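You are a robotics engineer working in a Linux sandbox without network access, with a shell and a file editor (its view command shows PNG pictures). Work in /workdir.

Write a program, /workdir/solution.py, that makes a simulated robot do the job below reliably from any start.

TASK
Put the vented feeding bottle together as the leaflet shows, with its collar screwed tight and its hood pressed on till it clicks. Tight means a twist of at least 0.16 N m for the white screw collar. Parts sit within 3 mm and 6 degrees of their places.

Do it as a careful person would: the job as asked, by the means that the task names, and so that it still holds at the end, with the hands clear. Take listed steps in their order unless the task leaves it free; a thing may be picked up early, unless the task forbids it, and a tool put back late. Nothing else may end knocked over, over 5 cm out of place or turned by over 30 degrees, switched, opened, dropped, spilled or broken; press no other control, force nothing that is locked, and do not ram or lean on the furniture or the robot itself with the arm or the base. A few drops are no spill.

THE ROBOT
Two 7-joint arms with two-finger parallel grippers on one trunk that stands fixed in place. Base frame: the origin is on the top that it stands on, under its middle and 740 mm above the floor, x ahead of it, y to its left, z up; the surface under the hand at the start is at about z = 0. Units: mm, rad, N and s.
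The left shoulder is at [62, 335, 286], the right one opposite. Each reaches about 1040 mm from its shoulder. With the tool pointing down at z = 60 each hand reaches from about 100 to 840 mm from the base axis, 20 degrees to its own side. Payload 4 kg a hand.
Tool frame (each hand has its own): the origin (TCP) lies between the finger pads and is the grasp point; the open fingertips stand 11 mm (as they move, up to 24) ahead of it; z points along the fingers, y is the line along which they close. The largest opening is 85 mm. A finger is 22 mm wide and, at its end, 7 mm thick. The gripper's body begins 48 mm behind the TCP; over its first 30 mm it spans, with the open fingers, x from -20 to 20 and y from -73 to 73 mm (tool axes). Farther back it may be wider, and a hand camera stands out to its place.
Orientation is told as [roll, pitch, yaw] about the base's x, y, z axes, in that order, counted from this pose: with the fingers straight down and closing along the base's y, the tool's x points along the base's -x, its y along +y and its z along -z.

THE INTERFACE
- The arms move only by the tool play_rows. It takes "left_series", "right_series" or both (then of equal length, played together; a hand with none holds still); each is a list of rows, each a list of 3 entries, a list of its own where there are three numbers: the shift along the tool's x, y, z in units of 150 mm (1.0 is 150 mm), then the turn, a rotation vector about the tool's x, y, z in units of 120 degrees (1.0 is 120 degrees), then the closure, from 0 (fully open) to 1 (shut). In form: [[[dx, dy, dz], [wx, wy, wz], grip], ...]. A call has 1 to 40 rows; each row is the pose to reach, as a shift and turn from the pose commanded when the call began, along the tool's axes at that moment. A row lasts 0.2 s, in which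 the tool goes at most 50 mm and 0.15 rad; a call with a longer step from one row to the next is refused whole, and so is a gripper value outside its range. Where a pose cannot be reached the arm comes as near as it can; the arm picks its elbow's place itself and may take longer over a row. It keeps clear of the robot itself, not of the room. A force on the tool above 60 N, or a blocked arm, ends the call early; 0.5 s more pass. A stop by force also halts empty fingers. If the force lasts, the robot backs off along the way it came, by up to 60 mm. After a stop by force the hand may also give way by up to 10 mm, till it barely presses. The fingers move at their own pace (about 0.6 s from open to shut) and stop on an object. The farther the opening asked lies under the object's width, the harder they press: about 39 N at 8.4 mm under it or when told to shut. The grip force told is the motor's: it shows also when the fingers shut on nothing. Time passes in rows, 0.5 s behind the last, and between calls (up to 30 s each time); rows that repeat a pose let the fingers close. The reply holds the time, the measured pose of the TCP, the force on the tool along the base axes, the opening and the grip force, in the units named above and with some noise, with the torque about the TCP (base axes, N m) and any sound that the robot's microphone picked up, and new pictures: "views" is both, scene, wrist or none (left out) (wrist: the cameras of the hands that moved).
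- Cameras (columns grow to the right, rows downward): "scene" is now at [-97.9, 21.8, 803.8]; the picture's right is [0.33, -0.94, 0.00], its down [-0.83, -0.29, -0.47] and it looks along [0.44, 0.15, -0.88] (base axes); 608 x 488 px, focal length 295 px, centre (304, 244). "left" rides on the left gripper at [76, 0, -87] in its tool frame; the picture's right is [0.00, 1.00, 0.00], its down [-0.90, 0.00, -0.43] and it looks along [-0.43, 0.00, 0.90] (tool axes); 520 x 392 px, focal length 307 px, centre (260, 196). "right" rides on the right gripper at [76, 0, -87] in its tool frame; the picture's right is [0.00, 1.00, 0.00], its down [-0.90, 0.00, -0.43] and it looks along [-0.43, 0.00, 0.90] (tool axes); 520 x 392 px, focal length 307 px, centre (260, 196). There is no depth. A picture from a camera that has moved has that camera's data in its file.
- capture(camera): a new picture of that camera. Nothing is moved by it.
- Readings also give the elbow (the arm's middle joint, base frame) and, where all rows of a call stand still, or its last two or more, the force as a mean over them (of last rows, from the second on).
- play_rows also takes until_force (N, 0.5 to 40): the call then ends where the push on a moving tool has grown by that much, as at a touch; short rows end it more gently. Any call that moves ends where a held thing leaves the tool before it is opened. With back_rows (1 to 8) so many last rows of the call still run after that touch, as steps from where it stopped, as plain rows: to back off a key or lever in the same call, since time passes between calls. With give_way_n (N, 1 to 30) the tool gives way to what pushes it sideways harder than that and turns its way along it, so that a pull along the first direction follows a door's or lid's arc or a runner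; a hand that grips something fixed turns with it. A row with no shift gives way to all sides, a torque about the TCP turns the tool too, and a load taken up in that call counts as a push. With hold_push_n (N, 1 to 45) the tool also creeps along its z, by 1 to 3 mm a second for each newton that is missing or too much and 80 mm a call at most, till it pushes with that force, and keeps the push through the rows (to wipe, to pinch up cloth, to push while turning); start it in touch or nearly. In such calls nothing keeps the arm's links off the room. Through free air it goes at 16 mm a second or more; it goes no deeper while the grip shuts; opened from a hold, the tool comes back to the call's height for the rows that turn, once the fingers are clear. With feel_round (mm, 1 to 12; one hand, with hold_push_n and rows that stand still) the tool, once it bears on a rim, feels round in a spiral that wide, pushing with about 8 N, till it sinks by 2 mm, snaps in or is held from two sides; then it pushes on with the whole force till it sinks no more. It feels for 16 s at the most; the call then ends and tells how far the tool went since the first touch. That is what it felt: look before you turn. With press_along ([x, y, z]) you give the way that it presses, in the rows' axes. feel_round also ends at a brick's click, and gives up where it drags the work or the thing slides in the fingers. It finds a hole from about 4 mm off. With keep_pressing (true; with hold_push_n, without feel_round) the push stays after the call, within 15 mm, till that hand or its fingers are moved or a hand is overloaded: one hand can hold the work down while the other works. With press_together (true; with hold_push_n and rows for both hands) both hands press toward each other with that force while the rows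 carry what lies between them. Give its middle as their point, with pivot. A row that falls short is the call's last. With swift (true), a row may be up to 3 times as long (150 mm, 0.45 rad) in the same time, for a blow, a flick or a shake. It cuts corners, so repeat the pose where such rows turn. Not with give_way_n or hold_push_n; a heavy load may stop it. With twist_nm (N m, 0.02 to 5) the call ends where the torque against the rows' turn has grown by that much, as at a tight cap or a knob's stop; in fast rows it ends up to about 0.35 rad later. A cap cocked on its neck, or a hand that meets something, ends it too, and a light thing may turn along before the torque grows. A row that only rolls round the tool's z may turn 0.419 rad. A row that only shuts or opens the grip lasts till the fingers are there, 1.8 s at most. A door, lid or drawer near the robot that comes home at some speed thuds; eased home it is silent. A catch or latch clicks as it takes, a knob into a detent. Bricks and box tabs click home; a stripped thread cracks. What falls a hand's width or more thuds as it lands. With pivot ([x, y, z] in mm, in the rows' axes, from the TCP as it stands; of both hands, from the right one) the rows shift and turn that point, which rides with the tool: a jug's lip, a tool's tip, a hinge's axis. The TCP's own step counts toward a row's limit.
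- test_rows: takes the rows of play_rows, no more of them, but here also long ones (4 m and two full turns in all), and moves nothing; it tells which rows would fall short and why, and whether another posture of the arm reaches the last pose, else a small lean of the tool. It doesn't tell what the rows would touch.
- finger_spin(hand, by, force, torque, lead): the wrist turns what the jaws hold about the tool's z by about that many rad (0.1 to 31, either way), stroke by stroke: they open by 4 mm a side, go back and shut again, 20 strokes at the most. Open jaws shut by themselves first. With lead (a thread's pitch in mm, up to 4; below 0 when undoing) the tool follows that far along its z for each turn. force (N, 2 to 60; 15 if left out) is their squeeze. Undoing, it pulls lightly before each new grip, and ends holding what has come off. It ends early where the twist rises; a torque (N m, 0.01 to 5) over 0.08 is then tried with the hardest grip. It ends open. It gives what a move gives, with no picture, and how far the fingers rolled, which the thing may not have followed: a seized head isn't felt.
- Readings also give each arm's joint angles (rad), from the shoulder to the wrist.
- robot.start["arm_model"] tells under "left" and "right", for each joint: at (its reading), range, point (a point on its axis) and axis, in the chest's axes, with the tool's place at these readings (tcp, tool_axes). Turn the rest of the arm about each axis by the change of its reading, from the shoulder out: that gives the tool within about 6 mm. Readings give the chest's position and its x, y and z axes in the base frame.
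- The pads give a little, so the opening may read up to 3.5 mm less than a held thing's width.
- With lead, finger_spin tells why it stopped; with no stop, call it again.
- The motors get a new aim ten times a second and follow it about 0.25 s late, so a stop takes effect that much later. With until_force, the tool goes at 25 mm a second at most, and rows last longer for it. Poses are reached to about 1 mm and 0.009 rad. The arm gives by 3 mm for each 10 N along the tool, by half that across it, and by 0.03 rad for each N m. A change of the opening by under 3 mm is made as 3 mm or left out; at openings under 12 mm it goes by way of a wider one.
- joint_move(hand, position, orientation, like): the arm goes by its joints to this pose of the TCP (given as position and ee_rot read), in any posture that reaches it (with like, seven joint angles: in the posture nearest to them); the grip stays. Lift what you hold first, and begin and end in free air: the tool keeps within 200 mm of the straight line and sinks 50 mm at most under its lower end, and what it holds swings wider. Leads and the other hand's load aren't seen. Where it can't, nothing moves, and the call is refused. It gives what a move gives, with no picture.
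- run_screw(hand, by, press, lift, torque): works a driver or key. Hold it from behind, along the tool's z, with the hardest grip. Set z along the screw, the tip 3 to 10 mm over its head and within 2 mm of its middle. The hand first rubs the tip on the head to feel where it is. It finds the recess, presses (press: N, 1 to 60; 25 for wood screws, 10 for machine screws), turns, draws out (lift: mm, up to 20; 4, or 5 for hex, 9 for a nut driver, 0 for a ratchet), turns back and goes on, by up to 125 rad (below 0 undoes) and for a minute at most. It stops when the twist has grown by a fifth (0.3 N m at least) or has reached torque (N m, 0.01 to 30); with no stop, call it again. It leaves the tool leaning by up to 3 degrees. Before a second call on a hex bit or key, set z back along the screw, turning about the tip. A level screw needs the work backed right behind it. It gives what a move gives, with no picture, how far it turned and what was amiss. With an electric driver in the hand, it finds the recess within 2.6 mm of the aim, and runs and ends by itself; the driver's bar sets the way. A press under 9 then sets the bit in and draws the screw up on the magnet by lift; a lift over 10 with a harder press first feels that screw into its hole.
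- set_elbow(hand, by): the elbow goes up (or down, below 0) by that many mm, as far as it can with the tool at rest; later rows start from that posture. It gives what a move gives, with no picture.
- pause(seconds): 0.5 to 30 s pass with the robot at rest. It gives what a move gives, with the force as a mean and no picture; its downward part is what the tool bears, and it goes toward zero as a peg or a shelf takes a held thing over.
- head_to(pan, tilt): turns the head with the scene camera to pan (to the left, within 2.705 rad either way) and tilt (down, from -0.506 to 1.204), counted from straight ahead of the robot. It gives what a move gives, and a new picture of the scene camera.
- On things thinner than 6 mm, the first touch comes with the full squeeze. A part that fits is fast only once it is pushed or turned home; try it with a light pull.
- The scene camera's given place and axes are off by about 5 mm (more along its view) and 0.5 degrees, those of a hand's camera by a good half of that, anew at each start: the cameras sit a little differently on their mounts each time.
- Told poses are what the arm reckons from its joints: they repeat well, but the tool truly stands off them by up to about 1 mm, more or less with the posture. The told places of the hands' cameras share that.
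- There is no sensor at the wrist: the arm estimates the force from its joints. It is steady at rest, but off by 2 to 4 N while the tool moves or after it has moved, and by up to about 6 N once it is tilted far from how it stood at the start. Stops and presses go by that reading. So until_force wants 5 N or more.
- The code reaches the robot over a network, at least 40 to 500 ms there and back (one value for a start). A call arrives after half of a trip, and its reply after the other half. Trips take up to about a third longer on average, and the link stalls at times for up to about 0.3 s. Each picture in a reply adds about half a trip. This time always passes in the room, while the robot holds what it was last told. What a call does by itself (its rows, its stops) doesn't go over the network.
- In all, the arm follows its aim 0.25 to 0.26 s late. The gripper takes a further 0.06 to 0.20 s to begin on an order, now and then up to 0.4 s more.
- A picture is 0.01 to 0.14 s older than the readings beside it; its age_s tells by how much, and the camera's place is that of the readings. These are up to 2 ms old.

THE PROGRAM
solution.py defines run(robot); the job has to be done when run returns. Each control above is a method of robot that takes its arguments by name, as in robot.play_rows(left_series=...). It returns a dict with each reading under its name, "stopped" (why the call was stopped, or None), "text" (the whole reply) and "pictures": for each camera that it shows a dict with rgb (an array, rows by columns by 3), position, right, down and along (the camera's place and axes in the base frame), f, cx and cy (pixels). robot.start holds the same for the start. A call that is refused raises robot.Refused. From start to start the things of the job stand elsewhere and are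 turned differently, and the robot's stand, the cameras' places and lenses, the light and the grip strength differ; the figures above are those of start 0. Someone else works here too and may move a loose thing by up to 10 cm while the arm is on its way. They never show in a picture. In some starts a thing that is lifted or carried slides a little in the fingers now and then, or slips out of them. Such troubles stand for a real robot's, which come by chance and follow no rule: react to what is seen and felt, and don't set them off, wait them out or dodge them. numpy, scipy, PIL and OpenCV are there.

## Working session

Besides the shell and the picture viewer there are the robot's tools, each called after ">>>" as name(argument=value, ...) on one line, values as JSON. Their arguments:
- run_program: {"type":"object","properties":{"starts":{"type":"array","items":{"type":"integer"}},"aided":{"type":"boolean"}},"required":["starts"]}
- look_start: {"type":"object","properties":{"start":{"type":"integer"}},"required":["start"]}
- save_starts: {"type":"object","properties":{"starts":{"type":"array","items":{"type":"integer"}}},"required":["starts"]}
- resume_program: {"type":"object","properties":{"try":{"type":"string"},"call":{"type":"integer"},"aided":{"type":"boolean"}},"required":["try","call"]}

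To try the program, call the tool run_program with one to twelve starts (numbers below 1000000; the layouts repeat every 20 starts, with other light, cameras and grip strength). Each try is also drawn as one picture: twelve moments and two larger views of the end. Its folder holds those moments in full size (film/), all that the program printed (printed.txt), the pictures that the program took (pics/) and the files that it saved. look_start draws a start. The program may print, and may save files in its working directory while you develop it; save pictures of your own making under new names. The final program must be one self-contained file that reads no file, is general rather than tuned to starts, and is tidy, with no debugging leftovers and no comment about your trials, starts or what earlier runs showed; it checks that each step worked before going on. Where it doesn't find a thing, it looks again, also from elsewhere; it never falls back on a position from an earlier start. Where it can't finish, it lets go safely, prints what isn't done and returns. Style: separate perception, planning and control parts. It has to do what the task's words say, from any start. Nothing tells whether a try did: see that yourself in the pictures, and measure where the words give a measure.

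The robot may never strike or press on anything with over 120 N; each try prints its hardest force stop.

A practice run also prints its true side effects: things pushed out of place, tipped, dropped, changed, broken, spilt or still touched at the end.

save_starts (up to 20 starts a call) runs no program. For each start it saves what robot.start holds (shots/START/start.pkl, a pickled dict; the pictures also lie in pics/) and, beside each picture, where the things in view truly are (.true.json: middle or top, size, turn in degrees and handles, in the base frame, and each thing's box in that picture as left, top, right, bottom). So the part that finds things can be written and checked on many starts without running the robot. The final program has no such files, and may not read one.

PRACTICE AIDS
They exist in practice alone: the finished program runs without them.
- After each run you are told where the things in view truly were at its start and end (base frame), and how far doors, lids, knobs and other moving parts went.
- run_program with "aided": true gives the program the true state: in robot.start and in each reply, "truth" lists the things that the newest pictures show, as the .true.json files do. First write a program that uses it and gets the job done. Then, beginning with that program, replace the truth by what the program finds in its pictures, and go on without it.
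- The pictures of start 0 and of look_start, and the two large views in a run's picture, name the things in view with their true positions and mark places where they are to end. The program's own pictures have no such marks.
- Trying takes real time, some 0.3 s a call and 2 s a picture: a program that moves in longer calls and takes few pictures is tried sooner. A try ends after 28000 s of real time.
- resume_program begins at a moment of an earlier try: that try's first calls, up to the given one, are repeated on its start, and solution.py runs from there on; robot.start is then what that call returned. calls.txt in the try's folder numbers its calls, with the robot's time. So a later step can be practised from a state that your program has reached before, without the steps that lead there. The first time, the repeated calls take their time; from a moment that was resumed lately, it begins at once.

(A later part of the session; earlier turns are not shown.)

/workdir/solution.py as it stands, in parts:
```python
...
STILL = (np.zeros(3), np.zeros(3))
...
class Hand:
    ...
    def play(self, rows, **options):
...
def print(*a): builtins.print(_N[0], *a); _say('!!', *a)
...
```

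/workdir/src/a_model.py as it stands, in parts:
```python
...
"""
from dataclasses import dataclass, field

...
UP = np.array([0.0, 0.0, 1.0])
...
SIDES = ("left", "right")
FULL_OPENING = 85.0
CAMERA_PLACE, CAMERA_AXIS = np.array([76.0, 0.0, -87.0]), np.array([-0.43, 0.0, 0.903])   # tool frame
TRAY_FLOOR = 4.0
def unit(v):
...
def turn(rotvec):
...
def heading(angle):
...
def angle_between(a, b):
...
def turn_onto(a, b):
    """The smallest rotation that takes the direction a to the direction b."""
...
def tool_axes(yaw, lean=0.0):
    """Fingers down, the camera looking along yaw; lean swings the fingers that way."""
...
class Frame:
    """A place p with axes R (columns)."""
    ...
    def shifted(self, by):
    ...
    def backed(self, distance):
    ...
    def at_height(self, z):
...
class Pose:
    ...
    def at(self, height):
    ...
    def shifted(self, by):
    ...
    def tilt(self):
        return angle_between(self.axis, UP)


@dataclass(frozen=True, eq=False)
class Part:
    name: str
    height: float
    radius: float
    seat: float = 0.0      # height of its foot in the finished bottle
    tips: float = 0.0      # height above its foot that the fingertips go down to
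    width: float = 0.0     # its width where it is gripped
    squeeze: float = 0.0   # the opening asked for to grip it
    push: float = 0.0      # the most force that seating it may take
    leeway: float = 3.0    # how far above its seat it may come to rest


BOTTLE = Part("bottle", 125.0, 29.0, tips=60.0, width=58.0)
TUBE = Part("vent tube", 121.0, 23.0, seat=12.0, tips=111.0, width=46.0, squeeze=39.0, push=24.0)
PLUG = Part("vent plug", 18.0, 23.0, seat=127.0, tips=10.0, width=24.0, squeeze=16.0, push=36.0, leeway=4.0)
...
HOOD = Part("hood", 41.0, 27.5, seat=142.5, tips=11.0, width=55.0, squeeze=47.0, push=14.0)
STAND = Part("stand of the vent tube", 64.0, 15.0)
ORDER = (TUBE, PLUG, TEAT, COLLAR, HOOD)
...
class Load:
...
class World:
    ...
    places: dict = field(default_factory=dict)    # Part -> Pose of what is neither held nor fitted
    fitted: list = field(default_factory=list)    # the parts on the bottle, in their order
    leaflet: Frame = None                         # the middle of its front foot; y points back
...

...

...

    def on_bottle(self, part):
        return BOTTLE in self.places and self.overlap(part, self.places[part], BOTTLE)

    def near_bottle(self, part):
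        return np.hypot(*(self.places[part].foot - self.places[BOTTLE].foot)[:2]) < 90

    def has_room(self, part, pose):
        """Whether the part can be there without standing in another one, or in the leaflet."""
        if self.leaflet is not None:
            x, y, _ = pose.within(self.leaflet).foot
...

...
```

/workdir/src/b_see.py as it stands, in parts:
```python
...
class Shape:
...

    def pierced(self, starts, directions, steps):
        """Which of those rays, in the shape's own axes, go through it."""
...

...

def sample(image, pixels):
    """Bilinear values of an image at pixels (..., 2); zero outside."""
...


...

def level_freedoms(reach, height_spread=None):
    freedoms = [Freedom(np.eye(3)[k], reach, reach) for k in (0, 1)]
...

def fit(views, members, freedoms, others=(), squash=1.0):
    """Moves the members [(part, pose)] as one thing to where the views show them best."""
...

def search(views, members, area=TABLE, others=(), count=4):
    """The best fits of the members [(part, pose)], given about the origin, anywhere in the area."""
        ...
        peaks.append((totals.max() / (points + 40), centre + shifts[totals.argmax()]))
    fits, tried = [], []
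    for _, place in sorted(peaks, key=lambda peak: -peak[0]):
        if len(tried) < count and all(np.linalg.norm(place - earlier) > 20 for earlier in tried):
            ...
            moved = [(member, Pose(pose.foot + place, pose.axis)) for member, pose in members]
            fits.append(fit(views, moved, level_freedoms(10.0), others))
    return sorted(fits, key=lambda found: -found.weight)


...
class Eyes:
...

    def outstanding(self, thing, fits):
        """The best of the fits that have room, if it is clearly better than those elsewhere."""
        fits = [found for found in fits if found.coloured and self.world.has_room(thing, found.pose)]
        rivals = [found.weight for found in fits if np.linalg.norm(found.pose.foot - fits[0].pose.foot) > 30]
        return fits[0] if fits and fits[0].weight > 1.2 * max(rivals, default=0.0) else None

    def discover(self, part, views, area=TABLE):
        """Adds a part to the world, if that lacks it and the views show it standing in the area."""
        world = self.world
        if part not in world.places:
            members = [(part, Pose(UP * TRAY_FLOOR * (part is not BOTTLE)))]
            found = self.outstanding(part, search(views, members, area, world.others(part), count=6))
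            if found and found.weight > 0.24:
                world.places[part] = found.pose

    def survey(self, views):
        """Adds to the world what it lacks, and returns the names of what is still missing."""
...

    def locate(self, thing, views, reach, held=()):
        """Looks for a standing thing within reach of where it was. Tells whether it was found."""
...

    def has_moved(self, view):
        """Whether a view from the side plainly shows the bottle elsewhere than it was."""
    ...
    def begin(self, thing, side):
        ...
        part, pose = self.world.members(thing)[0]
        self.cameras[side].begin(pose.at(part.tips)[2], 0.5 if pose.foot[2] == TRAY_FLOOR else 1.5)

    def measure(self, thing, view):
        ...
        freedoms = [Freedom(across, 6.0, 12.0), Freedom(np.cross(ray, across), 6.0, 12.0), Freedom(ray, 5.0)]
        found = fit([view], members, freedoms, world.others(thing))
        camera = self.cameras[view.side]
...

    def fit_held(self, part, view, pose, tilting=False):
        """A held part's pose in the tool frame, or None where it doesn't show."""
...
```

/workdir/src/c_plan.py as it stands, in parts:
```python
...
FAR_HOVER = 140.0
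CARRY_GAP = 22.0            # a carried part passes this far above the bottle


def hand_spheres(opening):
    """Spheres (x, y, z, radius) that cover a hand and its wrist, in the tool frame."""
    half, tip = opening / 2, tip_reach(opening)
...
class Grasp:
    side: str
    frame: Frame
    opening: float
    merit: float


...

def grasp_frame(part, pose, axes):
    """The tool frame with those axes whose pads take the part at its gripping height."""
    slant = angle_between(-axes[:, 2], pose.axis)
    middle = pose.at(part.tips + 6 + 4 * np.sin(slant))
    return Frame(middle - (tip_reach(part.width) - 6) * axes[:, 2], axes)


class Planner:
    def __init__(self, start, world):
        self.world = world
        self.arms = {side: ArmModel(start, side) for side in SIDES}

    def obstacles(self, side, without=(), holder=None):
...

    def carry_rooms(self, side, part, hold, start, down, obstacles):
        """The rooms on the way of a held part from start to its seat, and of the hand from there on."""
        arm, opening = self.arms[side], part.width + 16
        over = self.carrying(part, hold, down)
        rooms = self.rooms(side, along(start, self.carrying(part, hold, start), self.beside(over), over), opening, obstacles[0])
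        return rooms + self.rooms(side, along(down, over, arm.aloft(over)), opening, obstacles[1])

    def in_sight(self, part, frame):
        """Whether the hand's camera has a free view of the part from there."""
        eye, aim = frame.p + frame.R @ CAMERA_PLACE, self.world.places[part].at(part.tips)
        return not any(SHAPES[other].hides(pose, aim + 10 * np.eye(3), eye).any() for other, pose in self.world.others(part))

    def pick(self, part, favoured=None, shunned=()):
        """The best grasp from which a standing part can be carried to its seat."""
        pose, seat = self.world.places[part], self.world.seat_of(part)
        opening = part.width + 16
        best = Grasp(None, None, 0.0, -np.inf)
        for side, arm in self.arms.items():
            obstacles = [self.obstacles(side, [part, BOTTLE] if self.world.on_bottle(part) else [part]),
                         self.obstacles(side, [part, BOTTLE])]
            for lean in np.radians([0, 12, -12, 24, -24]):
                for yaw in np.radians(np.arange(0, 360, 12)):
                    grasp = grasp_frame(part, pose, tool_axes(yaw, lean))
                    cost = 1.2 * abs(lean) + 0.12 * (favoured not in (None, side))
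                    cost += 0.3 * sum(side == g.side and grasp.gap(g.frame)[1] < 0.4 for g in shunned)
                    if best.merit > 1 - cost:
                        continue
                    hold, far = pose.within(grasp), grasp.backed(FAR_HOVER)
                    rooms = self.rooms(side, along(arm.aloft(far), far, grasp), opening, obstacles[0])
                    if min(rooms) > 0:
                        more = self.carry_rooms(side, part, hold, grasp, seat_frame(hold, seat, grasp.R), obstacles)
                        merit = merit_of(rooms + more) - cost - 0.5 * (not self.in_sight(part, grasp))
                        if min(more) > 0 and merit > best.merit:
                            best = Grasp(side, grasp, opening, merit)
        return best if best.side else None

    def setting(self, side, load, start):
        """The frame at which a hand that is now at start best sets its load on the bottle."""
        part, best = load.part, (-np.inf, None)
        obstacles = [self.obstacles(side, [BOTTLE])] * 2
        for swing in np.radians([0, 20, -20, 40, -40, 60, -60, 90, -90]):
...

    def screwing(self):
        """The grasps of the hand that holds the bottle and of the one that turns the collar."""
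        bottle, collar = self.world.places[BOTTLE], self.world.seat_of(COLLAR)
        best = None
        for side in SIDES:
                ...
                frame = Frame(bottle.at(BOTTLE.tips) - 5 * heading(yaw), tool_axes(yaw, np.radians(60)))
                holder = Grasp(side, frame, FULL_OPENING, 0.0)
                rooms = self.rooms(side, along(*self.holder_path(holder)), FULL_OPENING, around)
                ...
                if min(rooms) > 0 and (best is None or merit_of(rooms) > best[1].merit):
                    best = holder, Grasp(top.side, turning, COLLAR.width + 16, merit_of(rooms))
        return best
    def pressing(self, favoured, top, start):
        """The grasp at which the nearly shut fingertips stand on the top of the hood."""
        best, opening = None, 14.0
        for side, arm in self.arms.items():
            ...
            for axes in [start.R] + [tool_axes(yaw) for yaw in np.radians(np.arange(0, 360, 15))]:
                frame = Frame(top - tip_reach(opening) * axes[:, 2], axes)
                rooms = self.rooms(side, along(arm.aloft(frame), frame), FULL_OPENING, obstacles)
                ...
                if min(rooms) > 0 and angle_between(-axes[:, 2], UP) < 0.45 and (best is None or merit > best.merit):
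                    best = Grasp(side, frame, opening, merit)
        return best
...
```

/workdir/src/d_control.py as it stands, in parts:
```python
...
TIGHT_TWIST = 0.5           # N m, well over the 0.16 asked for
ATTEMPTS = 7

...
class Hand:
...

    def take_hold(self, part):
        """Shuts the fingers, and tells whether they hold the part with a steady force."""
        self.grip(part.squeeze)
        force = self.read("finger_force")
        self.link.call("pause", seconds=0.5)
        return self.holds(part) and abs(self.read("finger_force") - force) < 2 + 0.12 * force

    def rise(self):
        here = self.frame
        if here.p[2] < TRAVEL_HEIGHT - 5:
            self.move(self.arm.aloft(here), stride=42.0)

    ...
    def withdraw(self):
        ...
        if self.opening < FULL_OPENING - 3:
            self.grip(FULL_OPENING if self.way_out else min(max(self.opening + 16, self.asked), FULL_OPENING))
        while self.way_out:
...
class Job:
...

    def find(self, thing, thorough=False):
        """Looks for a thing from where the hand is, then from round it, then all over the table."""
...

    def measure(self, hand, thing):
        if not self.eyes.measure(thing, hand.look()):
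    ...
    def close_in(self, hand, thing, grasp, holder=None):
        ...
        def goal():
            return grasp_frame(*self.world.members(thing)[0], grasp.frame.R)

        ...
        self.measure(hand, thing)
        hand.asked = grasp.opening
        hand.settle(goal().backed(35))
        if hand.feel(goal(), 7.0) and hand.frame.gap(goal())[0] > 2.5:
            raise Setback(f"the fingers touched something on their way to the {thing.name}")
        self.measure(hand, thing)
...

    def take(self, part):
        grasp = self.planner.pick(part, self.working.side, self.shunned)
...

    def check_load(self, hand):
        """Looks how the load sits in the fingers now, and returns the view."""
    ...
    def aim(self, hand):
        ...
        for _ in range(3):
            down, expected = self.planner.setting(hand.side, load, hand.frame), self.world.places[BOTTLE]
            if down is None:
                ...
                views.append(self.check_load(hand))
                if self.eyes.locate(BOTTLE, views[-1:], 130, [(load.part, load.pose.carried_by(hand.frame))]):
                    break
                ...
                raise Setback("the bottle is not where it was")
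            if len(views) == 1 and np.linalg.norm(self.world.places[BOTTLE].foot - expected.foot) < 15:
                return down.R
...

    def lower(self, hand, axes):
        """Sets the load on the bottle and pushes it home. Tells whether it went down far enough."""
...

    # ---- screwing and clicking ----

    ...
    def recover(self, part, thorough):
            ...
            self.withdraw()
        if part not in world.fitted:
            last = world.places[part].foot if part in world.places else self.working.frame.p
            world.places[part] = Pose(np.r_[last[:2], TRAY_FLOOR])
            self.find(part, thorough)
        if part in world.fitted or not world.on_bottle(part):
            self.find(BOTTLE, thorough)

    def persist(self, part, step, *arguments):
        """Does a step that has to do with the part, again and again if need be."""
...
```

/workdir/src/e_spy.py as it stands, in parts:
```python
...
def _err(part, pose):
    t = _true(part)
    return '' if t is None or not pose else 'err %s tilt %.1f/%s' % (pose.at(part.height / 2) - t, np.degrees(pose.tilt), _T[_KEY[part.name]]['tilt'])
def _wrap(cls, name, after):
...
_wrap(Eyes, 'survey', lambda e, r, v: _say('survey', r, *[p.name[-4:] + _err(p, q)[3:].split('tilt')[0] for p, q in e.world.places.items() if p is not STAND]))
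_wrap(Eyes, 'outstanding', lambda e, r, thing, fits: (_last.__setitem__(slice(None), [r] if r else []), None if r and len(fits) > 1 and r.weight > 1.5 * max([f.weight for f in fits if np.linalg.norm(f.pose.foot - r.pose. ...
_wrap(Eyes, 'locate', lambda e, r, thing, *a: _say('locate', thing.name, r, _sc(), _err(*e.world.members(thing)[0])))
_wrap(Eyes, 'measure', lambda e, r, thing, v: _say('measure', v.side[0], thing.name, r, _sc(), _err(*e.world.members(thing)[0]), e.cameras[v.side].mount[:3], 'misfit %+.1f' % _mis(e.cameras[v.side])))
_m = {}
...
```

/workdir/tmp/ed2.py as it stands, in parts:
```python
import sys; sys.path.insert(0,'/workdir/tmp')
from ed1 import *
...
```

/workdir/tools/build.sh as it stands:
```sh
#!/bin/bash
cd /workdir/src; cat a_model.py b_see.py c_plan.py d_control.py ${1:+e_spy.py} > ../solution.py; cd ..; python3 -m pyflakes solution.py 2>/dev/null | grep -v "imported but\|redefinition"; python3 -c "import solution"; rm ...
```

View /workdir/runs/027_start25/film.png

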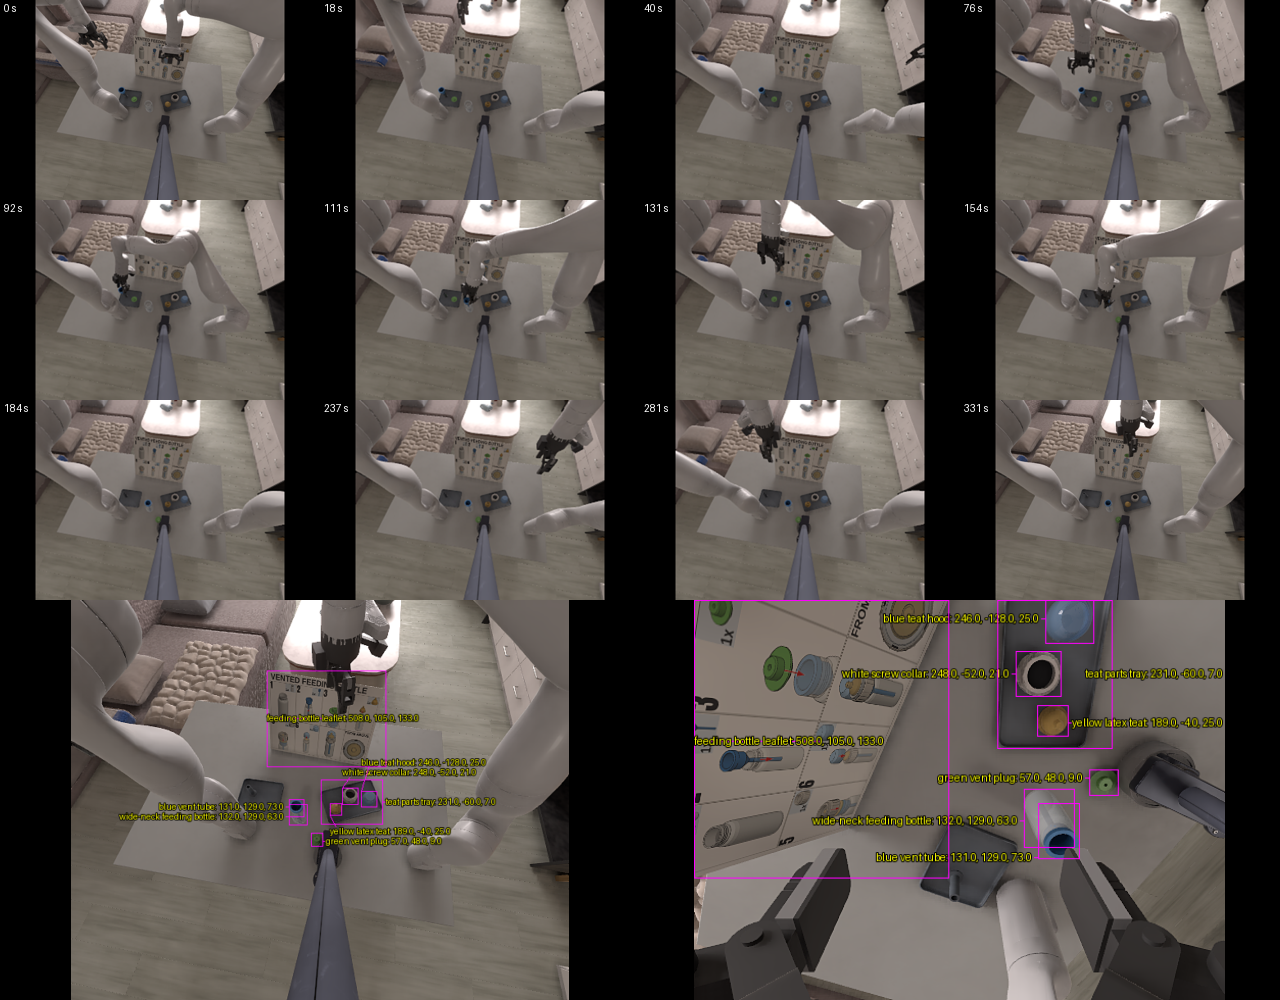

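```bash
cd /workdir; for f in runs/02[157]*/trace.txt; do echo $(echo $f | cut -c6-16) $(grep -A8 'take_up teat' $f | grep -m1 -B1 -A3 'feel.*seat' | sed -E 's/.*follow.*tilt [^ ]+ /grip /; s/.*feel 6.0 //; s/.*inspect teat [^[]*/I/; s/tilt.*//; s/^ *[0-9]+ measure.*//' | cut -c1-60); done; grep -h "slipped\|thud" runs/0*/printed.txt runs/0*/trace.txt | sort | uniq -c | head -30; sed -n 108,113p runs/027_start28/calls.txt | cut -c1-250
```

```text
021_start0/ grip 29.1 7.7 True z 173.4 seat [0.3 0.5 9.5] True z 160.9 goal [-0.3 0.2 5. ] I[-0.8 -0.3 -0.7] err [ 0.2 -0.5 -0.2]
021_start4/ grip 26.7 13.4 True z 173.2 seat [-0. 0.1 9.5] True z 160.3 goal [0. 0.7 4.6] I[ 0.4 0.8 -0.7] err [-1. 0.2 -0.2]
025_start10 grip 31.2 3.9 True z 161.8 seat [-0. 0.3 -1. ] True z 160.5 goal [ 0. -0.3 16.3] I[-0.1 0.5 -0.2] err [ 1.1 -0.8 0.3]
025_start11 grip 31.2 3.3 True z 170.5 seat [ 0.5 -0.2 7.5] True z 161.2 goal [ 0.4 -0.2 8.3] I[ 0.5 0.5 -0.7] err [ 0.2 0.1 -0.2]
025_start13 grip 29.3 8.1 True z 172.7 seat [0.1 0. 9. ] True z 161.2 goal [ 0.5 -0.6 6. ] I[0.6 1.5 0.4] err [-0.1 -1. 0.9]
025_start14 grip 29.5 6.8 True z 173.7 seat [0. 0.1 9.8] True z 161.1 goal [-0.1 0. 5. ] I[ 0.3 0.1 -0.5] err [ 0.3 0.3 -0. ]
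025_start15 grip 30.8 5.8 True z 170.7 seat [0.5 0. 7.2] True z 160.1 goal [ 0. -0.5 6.9] I[ 0.4 0.1 -0.5] err [-1. -0.4 -0. ]
025_start19 grip 31.1 3.5 True z 170.4 seat [ 0.1 -0.1 6.6] True z 164.0 goal [ 0.3 0.7 10.5] I[-0.2 0.5 2.7] err [-0.2 -2.4 0.2]
025_start5/ grip 31.1 5.2 True z 171.8 seat [-0.2 -0.8 7.7] True z 161.7 goal [0.2 0.9 7.2] I[-0.6 -0.6 -0.7] err [-1.1 0.3 -0.2]
025_start6/ grip 31.1 3.0 True z 170.6 seat [0.6 0.2 7. ] True z 162.7 goal [ 0.2 -0.5 9.8] I[ 0.4 -1.7 -2. ] err [ 1.6 2.6 -2.5]
027_start19 grip 31.1 3.5 True z 171.1 seat [-0. 0.3 6.9] True z 164.3 goal [ 0. 0.9 10.2] I[1.5 0.3 2.4] err [ 0. -1.1 -1.1]
027_start21 grip 31.7 4.1 True z 161.9 seat [ 0.8 0. -1.3] True z 160.5 goal [-0.9 0.1 16.1] I[ 0.9 0.4 -0.2] err [-0.4 0.5 0.3]
027_start22 grip 30.3 6.5 True z 171.3 seat [0.2 0. 8.7] True z 165.4 goal [ 0.1 -0.1 11.6] I[-0.1 0.6 3. ] err [-0.1 0.7 -1.5]
027_start23 grip 30.8 5.6 True z 177.4 seat [ 0.6 -0.2 9.5] True z 163.9 goal [-0.6 0.3 3.3] I[0.1 0.3 2.9] err [ 0.4 -0.7 1.4]
027_start25
027_start27 grip 29.3 7.9 True z 173.2 seat [-0.1 0.2 9.6] True z 160.1 goal [-0.1 0.1 4.6] I[-0. -0.5 -0.4] err [-0.8 0.3 0.1]
027_start28 grip 30.8 4.7 True z 171.3 seat [-0. 0.7 7.5] True z 169.0 goal [ 0.2 -0.3 15.4] I[-0.2 1. 4.1] err [-0.8 -0.2 -1.4] I[0.1 0.7 4.2] err [-0.7 -0.5 -1.3]
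027_start29 grip 31.6 3.6 True z 171.7 seat [ 0. -0.2 8.3] True z 160.9 goal [0.8 0.5 6.3] I[ 0.2 -0.5 -0.8] err [-0.1 0.2 -0.3]
027_start32 grip 31.7 4.2 True z 171.4 seat [ 0.4 -0.9 7. ] True z 165.1 goal [-0.1 0.6 11.1] I[ 0. -0.8 2.4] err [ 0.1 -0.1 -0.2] I[-0.3 -0.2 1.2] err [-1.1 1.9 -1.3]
027_start36 grip 31.6 4.0 True z 172.0 seat [0.3 0.5 8.2] True z 160.5 goal [0.1 0.7 6.4] I[ 0.7 -0.4 -0.3] err [ 0.5 -0.2 0.2]
027_start37 grip 31.5 4.9 True z 170.6 seat [-0.2 0. 7. ] True z 160.9 goal [0.6 0.3 7.6] I[-0.2 -0.2 0.4] err [0.2 0.9 0.9]
027_start38 grip 31.6 4.7 True z 169.6 seat [0.5 0.2 6.1] True z 161.9 goal [0. 0.4 9.7] I[ 0.3 0.4 -0.2] err [-0.9 0.2 -0.7]
      1  67     play_rows heard: thud
      1  67 !! Another attempt is needed: the vent plug slipped out of the fingers.
      1  92 !! Another attempt is needed: the teat slipped out of the fingers.
      1 67 Another attempt is needed: the vent plug slipped out of the fingers.
      1 92 Another attempt is needed: the teat slipped out of the fingers.
108 247.0 s play_rows
109 249.9 s play_rows
110 251.8 s play_rows
111 253.3 s play_rows
112 255.4 s play_rows
113 257.2 s play_rows
```

```bash
cd /workdir; cat src/a_model.py src/b_see.py src/c_plan.py src/d_control.py > solution.py; cat >> solution.py <<'E'

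def run(robot):
    import pickle
    job = Job.__new__(Job); link = Link(robot)
    class A: side = None
    side = 'left' if robot.start['left_position'][2] < 250 else 'right'
    A.side = side
    hand = Hand(link, A); hand.asked = 38.0
    def say(tag):
        r = link.call('capture', camera=side)
        t = [x for x in r['truth'] if 'latex' in x['name']][0]
        print(tag, hand.frame.p.round(1), hand.opening, hand.read('finger_force'), hand.read('wrist_force'), t['centre'], t['tilt'])
    say('start')
    for f in (6, 6, 10, 14):
        s = hand.press(f); say('press %d %s' % (f, s))
    hand.grip(53); hand.move(hand.frame.shifted(UP * 60)); say('off')
E
```

```text
(no output)
```

>>> resume_program(try="027_start28", call=111, aided=true)

```text
start 28: the program ran to its end; ended at 265 s after 12 calls; force stops 0; side effects: none; picture: runs/028_start28/film.png
truly, at the start (base frame, mm): wide-neck feeding bottle middle [227.0, 65.0, 63.0], turned -84.0 degrees; blue vent tube middle [276.0, 252.0, 65.0], turned -98.0 degrees; green vent plug middle [252.0, 184.0, 13.0], turned -98.0 degrees; yellow latex teat middle [232.0, -45.0, 25.0], turned -104.0 degrees; white screw collar middle [247.0, -119.0, 21.0], turned -104.0 degrees; blue teat hood middle [199.0, -176.0, 25.0], turned -104.0 degrees; feeding bottle leaflet middle [504.0, 76.0, 133.0], turned -84.0 degrees; vent parts tray middle [261.0, 218.0, 32.0], turned -98.0 degrees; teat parts tray middle [230.0, -114.0, 7.0], turned -104.0 degrees
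truly, at the end (base frame, mm): wide-neck feeding bottle middle [227.0, 65.0, 63.0], turned -84.0 degrees; blue vent tube middle [226.0, 65.0, 73.0], turned -98.0 degrees; green vent plug middle [226.0, 66.0, 136.0], turned -98.0 degrees; yellow latex teat middle [227.0, 65.0, 160.0], turned -104.0 degrees; white screw collar middle [247.0, -119.0, 21.0], turned -104.0 degrees; blue teat hood middle [199.0, -176.0, 25.0], turned -104.0 degrees; vent parts tray middle [261.0, 218.0, 32.0], turned -98.0 degrees; teat parts tray middle [230.0, -114.0, 7.0], turned -104.0 degrees; feeding bottle leaflet middle [504.0, 76.0, 133.0], turned -84.0 degrees
start [226.7  65.4 169. ] 37.6 0.2 [-1.3 -1.8  1.1] [227.0, 66.0, 162.0] 0
press 6 True [226.9  65.1 167. ] 37.6 0.1 [-2.1 -1.7  1.8] [227.0, 66.0, 161.0] 0
press 6 True [226.9  65.1 167. ] 37.6 0.1 [-0.6 -2.   1.2] [227.0, 66.0, 161.0] 0
press 10 True [227.2  65.  165.2] 37.6 0.1 [-1.5 -0.4  0.9] [227.0, 65.0, 160.0] 0
press 14 True [227.2  65.  165.1] 37.6 0.0 [-0.2 -0.6  1.3] [227.0, 65.0, 160.0] 0
off [226.2  65.1 225.5] 53.6 0.1 [-2.9 -0.8  1.2] [227.0, 65.0, 160.0] 0
```

```bash
cd /workdir; python3 - <<'E'
s=open('solution.py').read()
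s=s.replace("for f in (6, 6, 10, 14):","for f in (14, 20, 28):").replace("    hand.grip(53); hand.move","    hand.play([STILL]*10, hold_push_n=20.0); say('hold')\n    hand.grip(53); hand.move")
open('solution.py','w').write(s)
E
```

```text
(no output)
```

>>> resume_program(try="027_start28", call=111, aided=true)

```text
start 28: the program ran to its end; ended at 269 s after 12 calls; force stops 0; side effects: none; picture: runs/029_start28/film.png
truly, at the start (base frame, mm): wide-neck feeding bottle middle [227.0, 65.0, 63.0], turned -84.0 degrees; blue vent tube middle [276.0, 252.0, 65.0], turned -98.0 degrees; green vent plug middle [252.0, 184.0, 13.0], turned -98.0 degrees; yellow latex teat middle [232.0, -45.0, 25.0], turned -104.0 degrees; white screw collar middle [247.0, -119.0, 21.0], turned -104.0 degrees; blue teat hood middle [199.0, -176.0, 25.0], turned -104.0 degrees; feeding bottle leaflet middle [504.0, 76.0, 133.0], turned -84.0 degrees; vent parts tray middle [261.0, 218.0, 32.0], turned -98.0 degrees; teat parts tray middle [230.0, -114.0, 7.0], turned -104.0 degrees
truly, at the end (base frame, mm): wide-neck feeding bottle middle [227.0, 65.0, 63.0], turned -84.0 degrees; blue vent tube middle [227.0, 65.0, 73.0], turned -98.0 degrees; yellow latex teat middle [227.0, 65.0, 158.0], turned -105.0 degrees; white screw collar middle [247.0, -119.0, 21.0], turned -104.0 degrees; blue teat hood middle [199.0, -176.0, 25.0], turned -104.0 degrees; vent parts tray middle [261.0, 218.0, 32.0], turned -98.0 degrees; teat parts tray middle [230.0, -114.0, 7.0], turned -104.0 degrees; feeding bottle leaflet middle [504.0, 76.0, 133.0], turned -84.0 degrees
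start [226.7  65.4 169. ] 37.6 0.2 [-1.3 -1.8  1.1] [227.0, 66.0, 162.0] 0
press 14 True [227.3  64.5 165.3] 37.6 0.1 [-0.8 -1.4  2.6] [227.0, 65.0, 160.0] 0
press 20 True [227.   64.3 165.2] 37.6 0.0 [-2.2  1.3  3.4] [227.0, 65.0, 160.0] 0
press 28 True [225.9  64.5 163. ] 37.6 0.1 [-1.9 -1.1  3.4] [227.0, 64.0, 158.0] 1
hold [226.1  64.4 162.6] 38.4 3.0 [-4.3  1.3 19.9] [227.0, 64.0, 157.0] 1
off [226.2  65.1 215.2] 53.6 0.1 [-1.6 -0.8  0.6] [227.0, 65.0, 158.0] 1
```

```bash
cd /workdir; cp -r src src_v2; cat > tmp/ed3.py <<'E'
import sys; sys.path.insert(0,'/workdir/tmp')
from ed1 import *
A,B,C,D='a_model.py','b_see.py','c_plan.py','d_control.py'
# ---------------- model
sub(A,'''    leeway: float = 3.0    # how far above its seat it may come to rest
''','''    leeway: float = 3.0    # how far above its seat it may come to rest
    rests: tuple = ()      # the tilts, in degrees, at which it can lie after a fall
''')
between(A,'TUBE = Part(','STAND = Part(','''TUBE = Part("vent tube", 121.0, 23.0, seat=12.0, tips=111.0, width=46.0, squeeze=39.0, push=24.0, rests=(80,))
PLUG = Part("vent plug", 18.0, 23.0, seat=127.0, tips=10.0, width=24.0, squeeze=16.0, push=36.0, leeway=4.0, rests=(180,))
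TEAT = Part("teat", 41.0, 23.0, seat=135.5, tips=5.0, width=37.0, squeeze=30.0, leeway=5.5, rests=(116,))
COLLAR = Part("screw collar", 34.0, 29.0, seat=114.0, tips=11.0, width=58.0, squeeze=48.0, push=14.0, rests=(90, 180))
HOOD = Part("hood", 41.0, 27.5, seat=142.5, tips=11.0, width=55.0, squeeze=47.0, push=14.0, rests=(98, 180))
FLANGE = Part("flange of the vent plug", 18.0, 23.0, tips=2.0, width=46.0, squeeze=39.0)
''')
sub(A,'''        return angle_between(self.axis, UP)

''','''        return angle_between(self.axis, UP)

    @property
    def lies(self):
        return np.sin(self.tilt) > 0.45

    @property
    def stands(self):
        return self.tilt < 0.45

''')
sub(A,'''    fitted: list''','''    homes: dict = field(default_factory=dict)     # Part -> Pose at the start
    fitted: list''')
between(A,'    def on_bottle(self, part):','    def has_room','''    def on_bottle(self, part):
        pose = self.places[part]
        return BOTTLE in self.places and self.overlap(part, pose, BOTTLE) and pose.at(part.height)[2] > BOTTLE.height

    def at_seat(self, part, pose, aside, above):
        off = pose.at(part.tips) - self.seat_of(part).at(part.tips)
        return np.hypot(*off[:2]) < aside and abs(off[2]) < above and pose.tilt < np.radians(6)

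''')
# ---------------- perception
sub(B,'''    def pierced(self''','''    def lowest(self, pose):
        return pose.foot[2] + (self.corners @ [-np.sin(pose.tilt), np.cos(pose.tilt)]).min()

    def pierced(self''')
sub(B,'''def sample(image, pixels):''','''def resting(part, axis, floor):
    """The pose of a part with that axis on a floor, with the place where it is gripped over the origin."""
    pose = Pose(-part.tips * axis, axis)
    return pose.shifted(UP * (floor - SHAPES[part].lowest(pose)))


def resting_poses(part):
    """The ways in which a loose part may stand or lie, on a tray or on the table."""
    axes = [np.cos(tilt) * UP + np.sin(tilt) * heading(azimuth) for tilt in np.radians((0,) + part.rests)
            for azimuth in np.radians(np.arange(0, 360, 30 if np.sin(tilt) > 0.1 else 360))]
    return [resting(part, axis, TRAY_FLOOR * 0.6) for axis in axes]


def sample(image, pixels):''')
between(B,'def level_freedoms','def fit(','''def level_freedoms(reach):
    return [Freedom(np.eye(3)[k], reach, reach) for k in (0, 1)]


def turning_freedoms(pose):
    """How a loose part's axis may be off: a lying one can point anywhere, any may be propped up a little."""
    if pose.lies:
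        return [Freedom(UP, 0.25, 0.3, turns=True), Freedom(unit(np.cross(UP, pose.axis)), 0.15, turns=True)]
    return [Freedom(np.eye(3)[k], 0.08, turns=True) for k in (0, 1)]


''')
sub(B,"def search(views, members, area=TABLE, others=(), count=4):","def search(views, members, area, others=(), count=4, loose=False):")
sub(B,'''    fits, tried = [], []
''','''    fits, tried, freedoms = [], [], level_freedoms(10.0) + turning_freedoms(members[0][1]) * loose
''')
sub(B,"fit(views, moved, level_freedoms(10.0), others)","fit(views, moved, freedoms, others)")
sub(B,'''    return sorted(fits, key=lambda found: -found.weight)
''','''    return fits
''')
between(B,'    def outstanding(self','    def discover','''    def outstanding(self, thing, fits):
        """The best of the fits that have room, if it is clearly better than those elsewhere."""
        fits = [found for found in fits if found.coloured and self.world.has_room(thing, found.pose)]
        best = max(fits, key=lambda found: found.weight * (1.08 if found.pose.stands else 1.0), default=None)
        rivals = [found.weight for found in fits if np.linalg.norm(found.pose.at(thing.tips) - best.pose.at(thing.tips)) > 35]
        return best if best and best.weight > 1.2 * max(rivals, default=0.0) else None

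''')
sub(B,'''                world.places[part] = found.pose

    def survey''','''                world.places[part] = world.homes[part] = found.pose

    def survey''')
between(B,'    def locate(self, thing','    def has_moved','''    def locate(self, thing, views, place, reach, held=()):
        """Looks for the bottle, or for a loose part, within reach of a place. Tells whether it was found."""
        world = self.world
        self.prepare(*views)
        area = np.clip([place[:2] - reach, place[:2] + reach], TABLE[0] - 100, TABLE[1] + 100)
        others = world.others(thing) + list(held)
        if thing is BOTTLE:
            members = [(part, pose.shifted(-world.places[BOTTLE].foot)) for part, pose in world.members(BOTTLE)]
            fits = search(views, members, area, others)
        else:
            members = [(thing, None)]
            fits = [found for pose in resting_poses(thing)
                    for found in search(views, [(thing, pose)], area, others, count=2 if pose.lies else 4, loose=True)]
        found, (top, pose) = self.outstanding(thing, fits), members[0]
        if found is None or not self.plain(top, found):
            return False
        if np.hypot(*(found.pose.foot - place)[:2]) > 125 and found.sights < 1.3:     # one view may show a drawing
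            return False
        world.places[thing] = Pose(found.pose.foot - pose.foot) if thing is BOTTLE else found.pose
        return True

    def locate_on_top(self, part, views, reach):
        """Looks whether a lost part lies on top of the bottle, and notes its pose if so."""
        world = self.world
        world.fitted.append(part)
        found = self.locate(BOTTLE, views, world.places[BOTTLE].foot, reach)
        world.fitted.remove(part)
        pose = found and self.inspect(part, views)
        if pose:
            world.places[part] = pose
        return bool(pose)

''')
sub(B,"0.5 if pose.foot[2] == TRAY_FLOOR else 1.5)","0.5 if thing in self.world.undisturbed() else 2.0)")
sub(A,'''    def has_room(self''','''    def undisturbed(self):
        """The parts that stand flat on their tray, as at the start."""
        return [part for part in self.places if part in ORDER and part not in self.disturbed]

    def has_room(self''')
sub(A,'''    fitted: list''','''    disturbed: set = field(default_factory=set)   # the parts that may have left their tray's floor
    fitted: list''')
between(B,'        found = fit([view], members, freedoms, world.others(thing))','    def fit_held','''        loose = thing in world.disturbed
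        found = fit([view], members, freedoms + turning_freedoms(pose) * loose, world.others(thing))
        camera = self.cameras[view.side]
        place = camera.add(view, found.pose.at(part.tips)) if self.plain(part, found) else None
        if place is None:
            camera.forget()
        elif thing is BOTTLE:
            world.places[thing] = Pose(place * [1, 1, 0])
        else:
            axis = found.pose.axis if found.pose.tilt > np.radians(3.5) else UP
            world.places[thing] = Pose(place - part.tips * axis, axis)
        return place is not None

''')
sub(B,"0.5 if thing in self.world.undisturbed() else 2.0)","2.0 if thing is BOTTLE or thing in self.world.disturbed else 0.5)")
between(A,'    def undisturbed(self):','    def has_room','')
# ---------------- planning
between(C,'def grasp_frame(part','class Planner','''def grasp_frame(part, pose, axes):
    """The tool frame, with about those axes, whose pads take the part squarely at its gripping height."""
    jaws = axes[:, 1]
    axes = turn_onto(jaws, unit(jaws - (jaws @ pose.axis) * pose.axis)) @ axes
    slant = angle_between(-axes[:, 2], pose.axis)
    middle = pose.at(part.tips + 6 * abs(np.cos(slant)) + 5 * np.sin(slant) + 6 * np.sin(slant) ** 3)
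    if part is FLANGE:      # the corners of the fingertips stay off the floor
        middle[2] = max(middle[2], SHAPES[PLUG].lowest(pose) + 2 - 6 * axes[2, 2] + 11 * abs(axes[2, 0]))
    return Frame(middle - (tip_reach(part.width) - 6) * axes[:, 2], axes)


''')
sub(C,'''    side: str
    frame: Frame
    opening: float
    merit: float
''','''    side: str
    frame: Frame
    handle: Part            # what the fingers take
    merit: float = 0.0
''')
between(C,'    def carry_rooms(self','    def screwing','''    def carry_rooms(self, side, part, hold, start, down, obstacles):
        """The rooms on the way of a held part from start to its seat, and of the hand from there on."""
        arm, opening = self.arms[side], part.width + PLAY
        over = self.carrying(part, hold, down)
        rooms = self.rooms(side, along(start, self.carrying(part, hold, start), self.beside(over), over), opening, obstacles[0])
        return rooms + self.rooms(side, along(down, over, arm.aloft(over)), opening, obstacles[1])

    def in_sight(self, part, frame):
        """Whether the hand's camera has a free view of the part from there."""
        eye, aim = frame.p + frame.R @ CAMERA_PLACE, self.world.places[part].at(part.tips)
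        return not any(SHAPES[other].hides(pose, aim + 10 * np.eye(3), eye).any() for other, pose in self.world.others(part))

    def grasps(self, part, handle, leans, shunned):
        """The ways to put the fingers round a loose part; their merit counts the lean and earlier bad luck."""
        pose, yaws = self.world.places[part], np.radians(np.arange(0, 360, 12))
        if pose.lies:
            yaws = np.arctan2(pose.axis[1], pose.axis[0]) + np.array([0.0, np.pi])
        for lean in np.radians(leans):
            for yaw in yaws:
                frame = grasp_frame(handle, pose, tool_axes(yaw, lean))
                misses = sum(abs(frame.R[:, 1] @ other.frame.R[:, 1]) > 0.92 for other in shunned)
                for side in SIDES:
                    repeats = sum(side == other.side and frame.gap(other.frame)[1] < 0.3 for other in shunned)
                    yield Grasp(side, frame, handle, -1.2 * abs(lean) * pose.stands - 0.15 * (misses + repeats))

    def approach_rooms(self, grasp, obstacles):
        far = grasp.frame.backed(FAR_HOVER)
        path = along(self.arms[grasp.side].aloft(far), far, grasp.frame)
        return self.rooms(grasp.side, path, grasp.handle.width + PLAY, obstacles)

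    def pick(self, part, favoured, shunned):
        """The best grasp from which a part can be carried straight to its seat, or None."""
        world, best = self.world, None
        pose = world.places[part]
        if not pose.stands and part is not TUBE:
            return None
        obstacles = {side: [self.obstacles(side, [part] + [BOTTLE] * world.on_bottle(part)), self.obstacles(side, [part, BOTTLE])]
                     for side in SIDES}
        for grasp in self.grasps(part, part, [0, 12, -12, 24, -24] + [36, -36, -48] * pose.lies, shunned):
            side, frame, merit = grasp.side, grasp.frame, grasp.merit - 0.12 * (grasp.side != favoured)
            if best and best.merit > 1 + merit:
                continue
            rooms, hold = self.approach_rooms(grasp, obstacles[side][0]), pose.within(frame)
            if min(rooms) > 0:
                merit -= 0.5 * (not self.in_sight(part, frame)) + 0.3 * angle_between(-UP, hold.axis) * pose.lies
                onward, down = self.setting(side, part, hold, frame, SWINGS if pose.lies else [0], obstacles[side])
                merit += merit_of(rooms) + onward - 1
                if down and (not best or merit > best.merit):
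                    best = Grasp(side, frame, part, merit)
        return best

    def setting(self, side, part, hold, start, swings=SWINGS, obstacles=None):
        """The merit and the frame at which a hand that is now at start best sets its load on the bottle."""
        best, obstacles = (-np.inf, None), obstacles or [self.obstacles(side, [BOTTLE])] * 2
        for swing in np.radians(swings):
            down = seat_frame(hold, self.world.seat_of(part), turn(UP * swing) @ start.R)
            rooms = self.carry_rooms(side, part, hold, start, down, obstacles)
            if min(rooms) > 0 and merit_of(rooms) - 0.4 * abs(swing) > best[0]:
                best = merit_of(rooms) - 0.4 * abs(swing), down
        return best

    def righting(self, part, shunned):
        """A grasp, and a path from it, that set a fallen part down in the open and as upright as may be."""
        world, options = self.world, []
        pose = world.places[part]
        obstacles = {side: self.obstacles(side, [part]) for side in SIDES}
        for grasp in self.grasps(part, FLANGE if part is PLUG else part, range(-60, 49, 12), shunned):
            rooms, hold = self.approach_rooms(grasp, obstacles[grasp.side]), pose.within(grasp.frame)
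            upright = np.arctan2(-hold.axis[0], -hold.axis[2])      # the lean at which the part would be so
            for lean in {np.clip(upright, -limit, 0.65 * limit) for limit in np.radians([36, 48, 60, 72])}:
                left = abs(upright - lean)
                if min(rooms) > 0 and left < (1.5 if pose.tilt > 2.6 else 0.62):
                    options.append((grasp.merit + merit_of(rooms) - 1.5 * left - 0.4 * lean ** 2, grasp, hold, lean))
        best = (-np.inf, None, None)
        for merit, grasp, hold, lean in sorted(options, key=lambda option: -option[0])[:40]:
            if merit < best[0]:
                break
            spots = [(world.homes[part], 0.0)] + [(pose, 0.3)] * (not pose.stands)
            for (spot, cost), yaw in itertools.product(spots, np.radians(np.arange(0, 360, 15))):
                axes = tool_axes(yaw, lean)
                laid = resting(part, axes @ hold.axis, TRAY_FLOOR).shifted(spot.at(part.tips) * [1, 1, 0])
                down, high = Frame(laid.foot - axes @ hold.foot, axes), world.stack_top() + 75
                path = [grasp.frame.backed(50), grasp.frame.backed(50).at_height(high), down.at_height(high), down]
                away = [down.backed(FAR_HOVER), self.arms[grasp.side].aloft(down.backed(FAR_HOVER))]
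                rooms = self.rooms(grasp.side, along(*path, *away), grasp.handle.width + PLAY, obstacles[grasp.side])
                if min(rooms) > 0 and merit + merit_of(rooms) - 1 - cost > best[0]:
                    best = merit + merit_of(rooms) - 1 - cost, grasp, path
        return best[1:]

''')
sub(C,"Grasp(side, frame, FULL_OPENING, 0.0)","Grasp(side, frame, BOTTLE)")
sub(C,"Grasp(top.side, turning, COLLAR.width + 16, merit_of(rooms))","Grasp(top.side, turning, COLLAR, merit_of(rooms))")
sub(C,"best, opening = None, 14.0","best = None")
sub(C,"frame = Frame(top - tip_reach(opening) * axes[:, 2], axes)","frame = Frame(top - tip_reach(PRESS_OPENING) * axes[:, 2], axes)")
sub(C,"best = Grasp(side, frame, opening, merit)","best = Grasp(side, frame, HOOD, merit)")
sub(C,'''CARRY_GAP = 22.0            # a carried part passes this far above the bottle
''','''CARRY_GAP = 22.0            # a carried part passes this far above the bottle
PLAY = 16.0                 # the fingers open this much wider than a part
PRESS_OPENING = 14.0
SWINGS = (0, 20, -20, 40, -40, 60, -60, 90, -90, 120, -120, 150, -150)     # degrees, of a load about its axis
''')
sub(A,"from dataclasses import","import itertools\nfrom dataclasses import")
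# ---------------- control
sub(D,"ATTEMPTS = 7","ATTEMPTS = 9")
between(D,'    def take_hold(self','    def rise','''    def take_hold(self, part):
        """Shuts the fingers, and tells whether they come to hold the part with a steady force."""
        self.grip(part.squeeze)
        for _ in range(4):
            force = self.read("finger_force")
            self.link.call("pause", seconds=0.5)
            if abs(self.read("finger_force") - force) < 2 + 0.12 * force:
                return self.holds(part)
        return False

''')
sub(D,"max(self.opening + 16, self.asked)","max(self.opening + PLAY, self.asked)")
between(D,'    def find(self, thing','    def measure(self, hand','''    def find(self, thing, place, thorough=False):
        """Looks for a thing near a place, then from round it, then all over the table."""
        world, eyes = self.world, self.eyes
        if thing is not BOTTLE:
            world.places.pop(thing, None)
            world.disturbed.add(thing)
        at_bottle = thing is not BOTTLE and np.hypot(*(place - world.places[BOTTLE].foot)[:2]) < 90
        for views, reach in self.searching(place, thorough):
            if eyes.locate(thing, views, place, reach) or at_bottle and eyes.locate_on_top(thing, views, reach):
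                return
        raise Failure(f"the {thing.name} is not to be found")

''')
sub(D,"return grasp_frame(*self.world.members(thing)[0], grasp.frame.R)","return grasp_frame(grasp.handle, self.world.members(thing)[0][1], grasp.frame.R)")
sub(D,'''        hand.asked = grasp.opening
        hand.settle(goal()''','''        hand.asked = grasp.handle.width + PLAY
        hand.settle(goal()''')
between(D,'    def take(self, part):','    def check_load','''    def seize(self, part, grasp):
        hand = self.use(grasp.side)
        self.shunned.append(grasp)
        self.close_in(hand, part, grasp)
        if not hand.take_hold(grasp.handle):
            raise Setback(f"the fingers didn't get hold of the {part.name}")
        self.shunned.pop()
        return hand

    def stand_up(self, part):
        """Takes a part that has fallen over or into a tight spot, and sets it down where it is easier to take."""
        grasp, path = self.planner.righting(part, self.shunned)
        if grasp is None:
            raise Setback(f"no hand can take the {part.name}")
        hand = self.seize(part, grasp)
        origin = self.world.places.pop(part)
        hand.load = Load(part, origin, origin.within(hand.frame), np.zeros(3))
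        for frame in path[:-1] + [path[-1].shifted(UP * 20)]:
            hand.move(frame, stride=25.0)
        hand.feel(path[-1].shifted(-10 * UP))
        hand.load = None
        hand.withdraw()
        self.find(part, path[-1].p)

    def take(self, part):
        for _ in range(4):
            grasp = self.planner.pick(part, self.working.side, self.shunned)
            if grasp:
                break
            self.stand_up(part)
        else:
            raise Setback(f"the {part.name} doesn't come to stand")
        hand = self.seize(part, grasp)
        hand.load = self.eyes.take_up(part, hand.look())
        if not hand.load:
            raise Setback(f"the {part.name} isn't seen in the fingers")
        del self.world.places[part]
        return hand

''')
sub(D,"down, expected = self.planner.setting(hand.side, load, hand.frame), self.world.places[BOTTLE]","expected = self.world.places[BOTTLE].foot\n            _, down = self.planner.setting(hand.side, load.part, load.pose, hand.frame)")
sub(D,"self.eyes.locate(BOTTLE, views[-1:], 130,","self.eyes.locate(BOTTLE, views[-1:], expected, 130,")
sub(D,"self.world.places[BOTTLE].foot - expected.foot)","self.world.places[BOTTLE].foot - expected)")
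between(D,'    def lower(self, hand','    # ---- screwing','''    def seating(self, hand, axes):
        return seat_frame(hand.load.pose, self.world.seat_of(hand.load.part), axes)

    def lower(self, hand, axes):
        """Brings the load down to a little above its seat."""
        load = hand.load
        over = self.planner.carrying(load.part, load.pose, self.seating(hand, axes))
        gap = UP * min(over.p[2] - self.seating(hand, axes).p[2], 45.0 if load.part is TUBE else 30.0)
        hand.move(over, stride=25.0)
        hand.move(self.seating(hand, axes).shifted(gap))
        self.check_load(hand)
        hand.settle(self.seating(hand, axes).shifted(gap))

    def push_home(self, hand):
        """Sets the load on its seat and pushes on it. Tells whether it went down far enough."""
        part, goal = hand.load.part, self.seating(hand, hand.frame.R)
        touched = hand.feel(goal.shifted(-7 * UP))
        for force in (part.push / 2, part.push):
            if touched and force and (hand.frame.p[2] > goal.p[2] + 1.0 or part is PLUG and force < part.push):
                hand.press(force)
        return hand.frame.p[2] < goal.p[2] + (TEAT_RIDE + 3 if part is TEAT else part.leeway) and (touched or part is TEAT)

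    def set_on(self, hand):
        for _ in range(3):
            self.lower(hand, self.aim(hand))
            if self.push_home(hand):
                return
        raise Setback(f"the {hand.load.part.name} doesn't go on")

    def let_go(self, hand):
        part, seated = hand.load.part, self.seating(hand, hand.frame.R)
        hand.load = None
        if part is TEAT:        # free of the pinch it slips over the boss, pushed by its flange
            hand.grip(part.width + 1)
            hand.feel(seated.shifted(-8 * UP))
            if hand.frame.p[2] > seated.p[2] + 1.0:
                hand.press(25.0)
        hand.grip(part.width + PLAY)
        hand.move(hand.frame.shifted(UP * 65))
        hand.grip(FULL_OPENING)

    def is_seated(self, part):
        """Looks whether the part sits on the bottle as it should."""
        hand, views = self.working, []
        for rise in (0, 40):
            if rise:
                hand.move(self.planner.beside(hand.frame.shifted(UP * rise)))
            views.append(hand.look())
            pose = self.eyes.inspect(part, views)
            if pose and self.world.at_seat(part, pose, 3.0 if part is TEAT else 8.0, part.leeway + 1.0):
                return True
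        return False

    def fit_part(self, part):
        hand = self.take(part)
        if not (self.world.at_seat(part, hand.load.origin, 2.0, 10.0) and self.push_home(hand)):
            self.set_on(hand)
        self.let_go(hand)
        if not self.is_seated(part):
            raise Setback(f"the {part.name} doesn't sit right")
        self.world.fitted.append(part)

''')
sub(D,'''        hand.asked = grasp.opening
        hand.settle(frame.shifted(UP * 20))
        hand.grip(grasp.opening)
''','''        hand.asked = PRESS_OPENING
        hand.settle(frame.shifted(UP * 20))
        hand.grip(PRESS_OPENING)
''')
between(D,'        if part not in world.fitted:\n            last','    def persist','''        if part not in world.fitted:
            self.find(part, world.places[part].at(part.tips) if part in world.places else last, thorough)
        if part in world.fitted or not world.on_bottle(part):
            self.find(BOTTLE, world.places[BOTTLE].foot, thorough)

''')
sub(D,'''        world = self.world
        try:
            self.withdraw()
        except Setback:''','''        world, last = self.world, self.working.frame.p
        try:
            self.withdraw()
        except Setback:''')
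E
python3 tmp/ed3.py && python3 - <<'E'
import sys; sys.path.insert(0,'/workdir/tmp')
from ed1 import *
F='e_spy.py'
between(F,"_wrap(Eyes, 'outstanding'","_wrap(Eyes, 'measure'","""def _outs(e, r, thing, fits):
    _last[:] = [r] if r else []
    fits = sorted([f for f in fits if f.coloured and e.world.has_room(thing, f.pose)], key=lambda f: -f.weight)
    if not r or len(fits) > 1 and r.weight < 1.3 * fits[1].weight and (thing is not BOTTLE or np.linalg.norm(fits[1].pose.foot - r.pose.foot) > 20):
        _say('  rivals', thing.name, *['%s/%.0f %.2f' % (f.pose.at(thing.tips)[:2].round(), np.degrees(f.pose.tilt), f.weight) for f in fits[:5]])
_wrap(Eyes, 'outstanding', _outs)
_wrap(Eyes, 'locate', lambda e, r, thing, *a: _say('locate', thing.name, r, _sc(), _err(*e.world.members(thing)[0]) if thing in e.world.places else ''))
_wrap(Planner, 'righting', lambda p, r, part, sh: _say('righting', part.name, r[0] and (r[0].side, r[0].frame.p, r[0].frame.R[:, 2], r[1][-1].p, r[1][-1].R[:, 2])))
""")
sub(F,"pose.at(part.height / 2) - t,","pose.at(part.height / 2) - t,")
E
tools/build.sh spy; cat tmp/p1.py
```

```text
1818 solution.py
import sys,time; sys.path.insert(0,'tools')
from dev import *
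from lib0 import to_rpy
def job(s):
    W=simworld.true_world(S,layout(s)); P=Planner(start(s),W); out=[]; t=time.time(); fav=None
    vp=[len(P.viewpoints(sd,W.places[k].foot)) for k in (TUBE,BOTTLE,HOOD) for sd in SIDES]
    for part in ORDER:
        g=P.pick(part,fav); pose=W.places.pop(part)
        if g is None: out.append('NONE')
        else:
            d=P.setting(g.side,Load(part,pose,pose.within(g.frame),np.zeros(3)),g.frame)
            r=np.degrees(to_rpy(g.frame.R)); out.append('%s %4d/%3d %.2f %d'%(g.side[0],r[2],-r[1],g.merit,np.degrees(d.gap(g.frame)[1])+.1)); fav=g.side
        W.fitted.append(part)
        if part is COLLAR:
            g=P.screwing(); out.append('NONE' if g is None else '[hold %s %4d %.2f]'%(g[0].side[0],np.degrees(to_rpy(g[0].frame.R))[2],g[1].merit))
    return '%2d '%s+' | '.join(out)+' %.1fs'%(time.time()-t)+str(vp)
from multiprocessing import Pool
for o in Pool(2).imap(job,range(20)): print(o)
P=Planner(start(0),World())
print([[round(P.arms[sd].spheres([f],85)[1],2) for f in P.lookouts(sd)+P.lookouts(sd,True)] for sd in SIDES])
```

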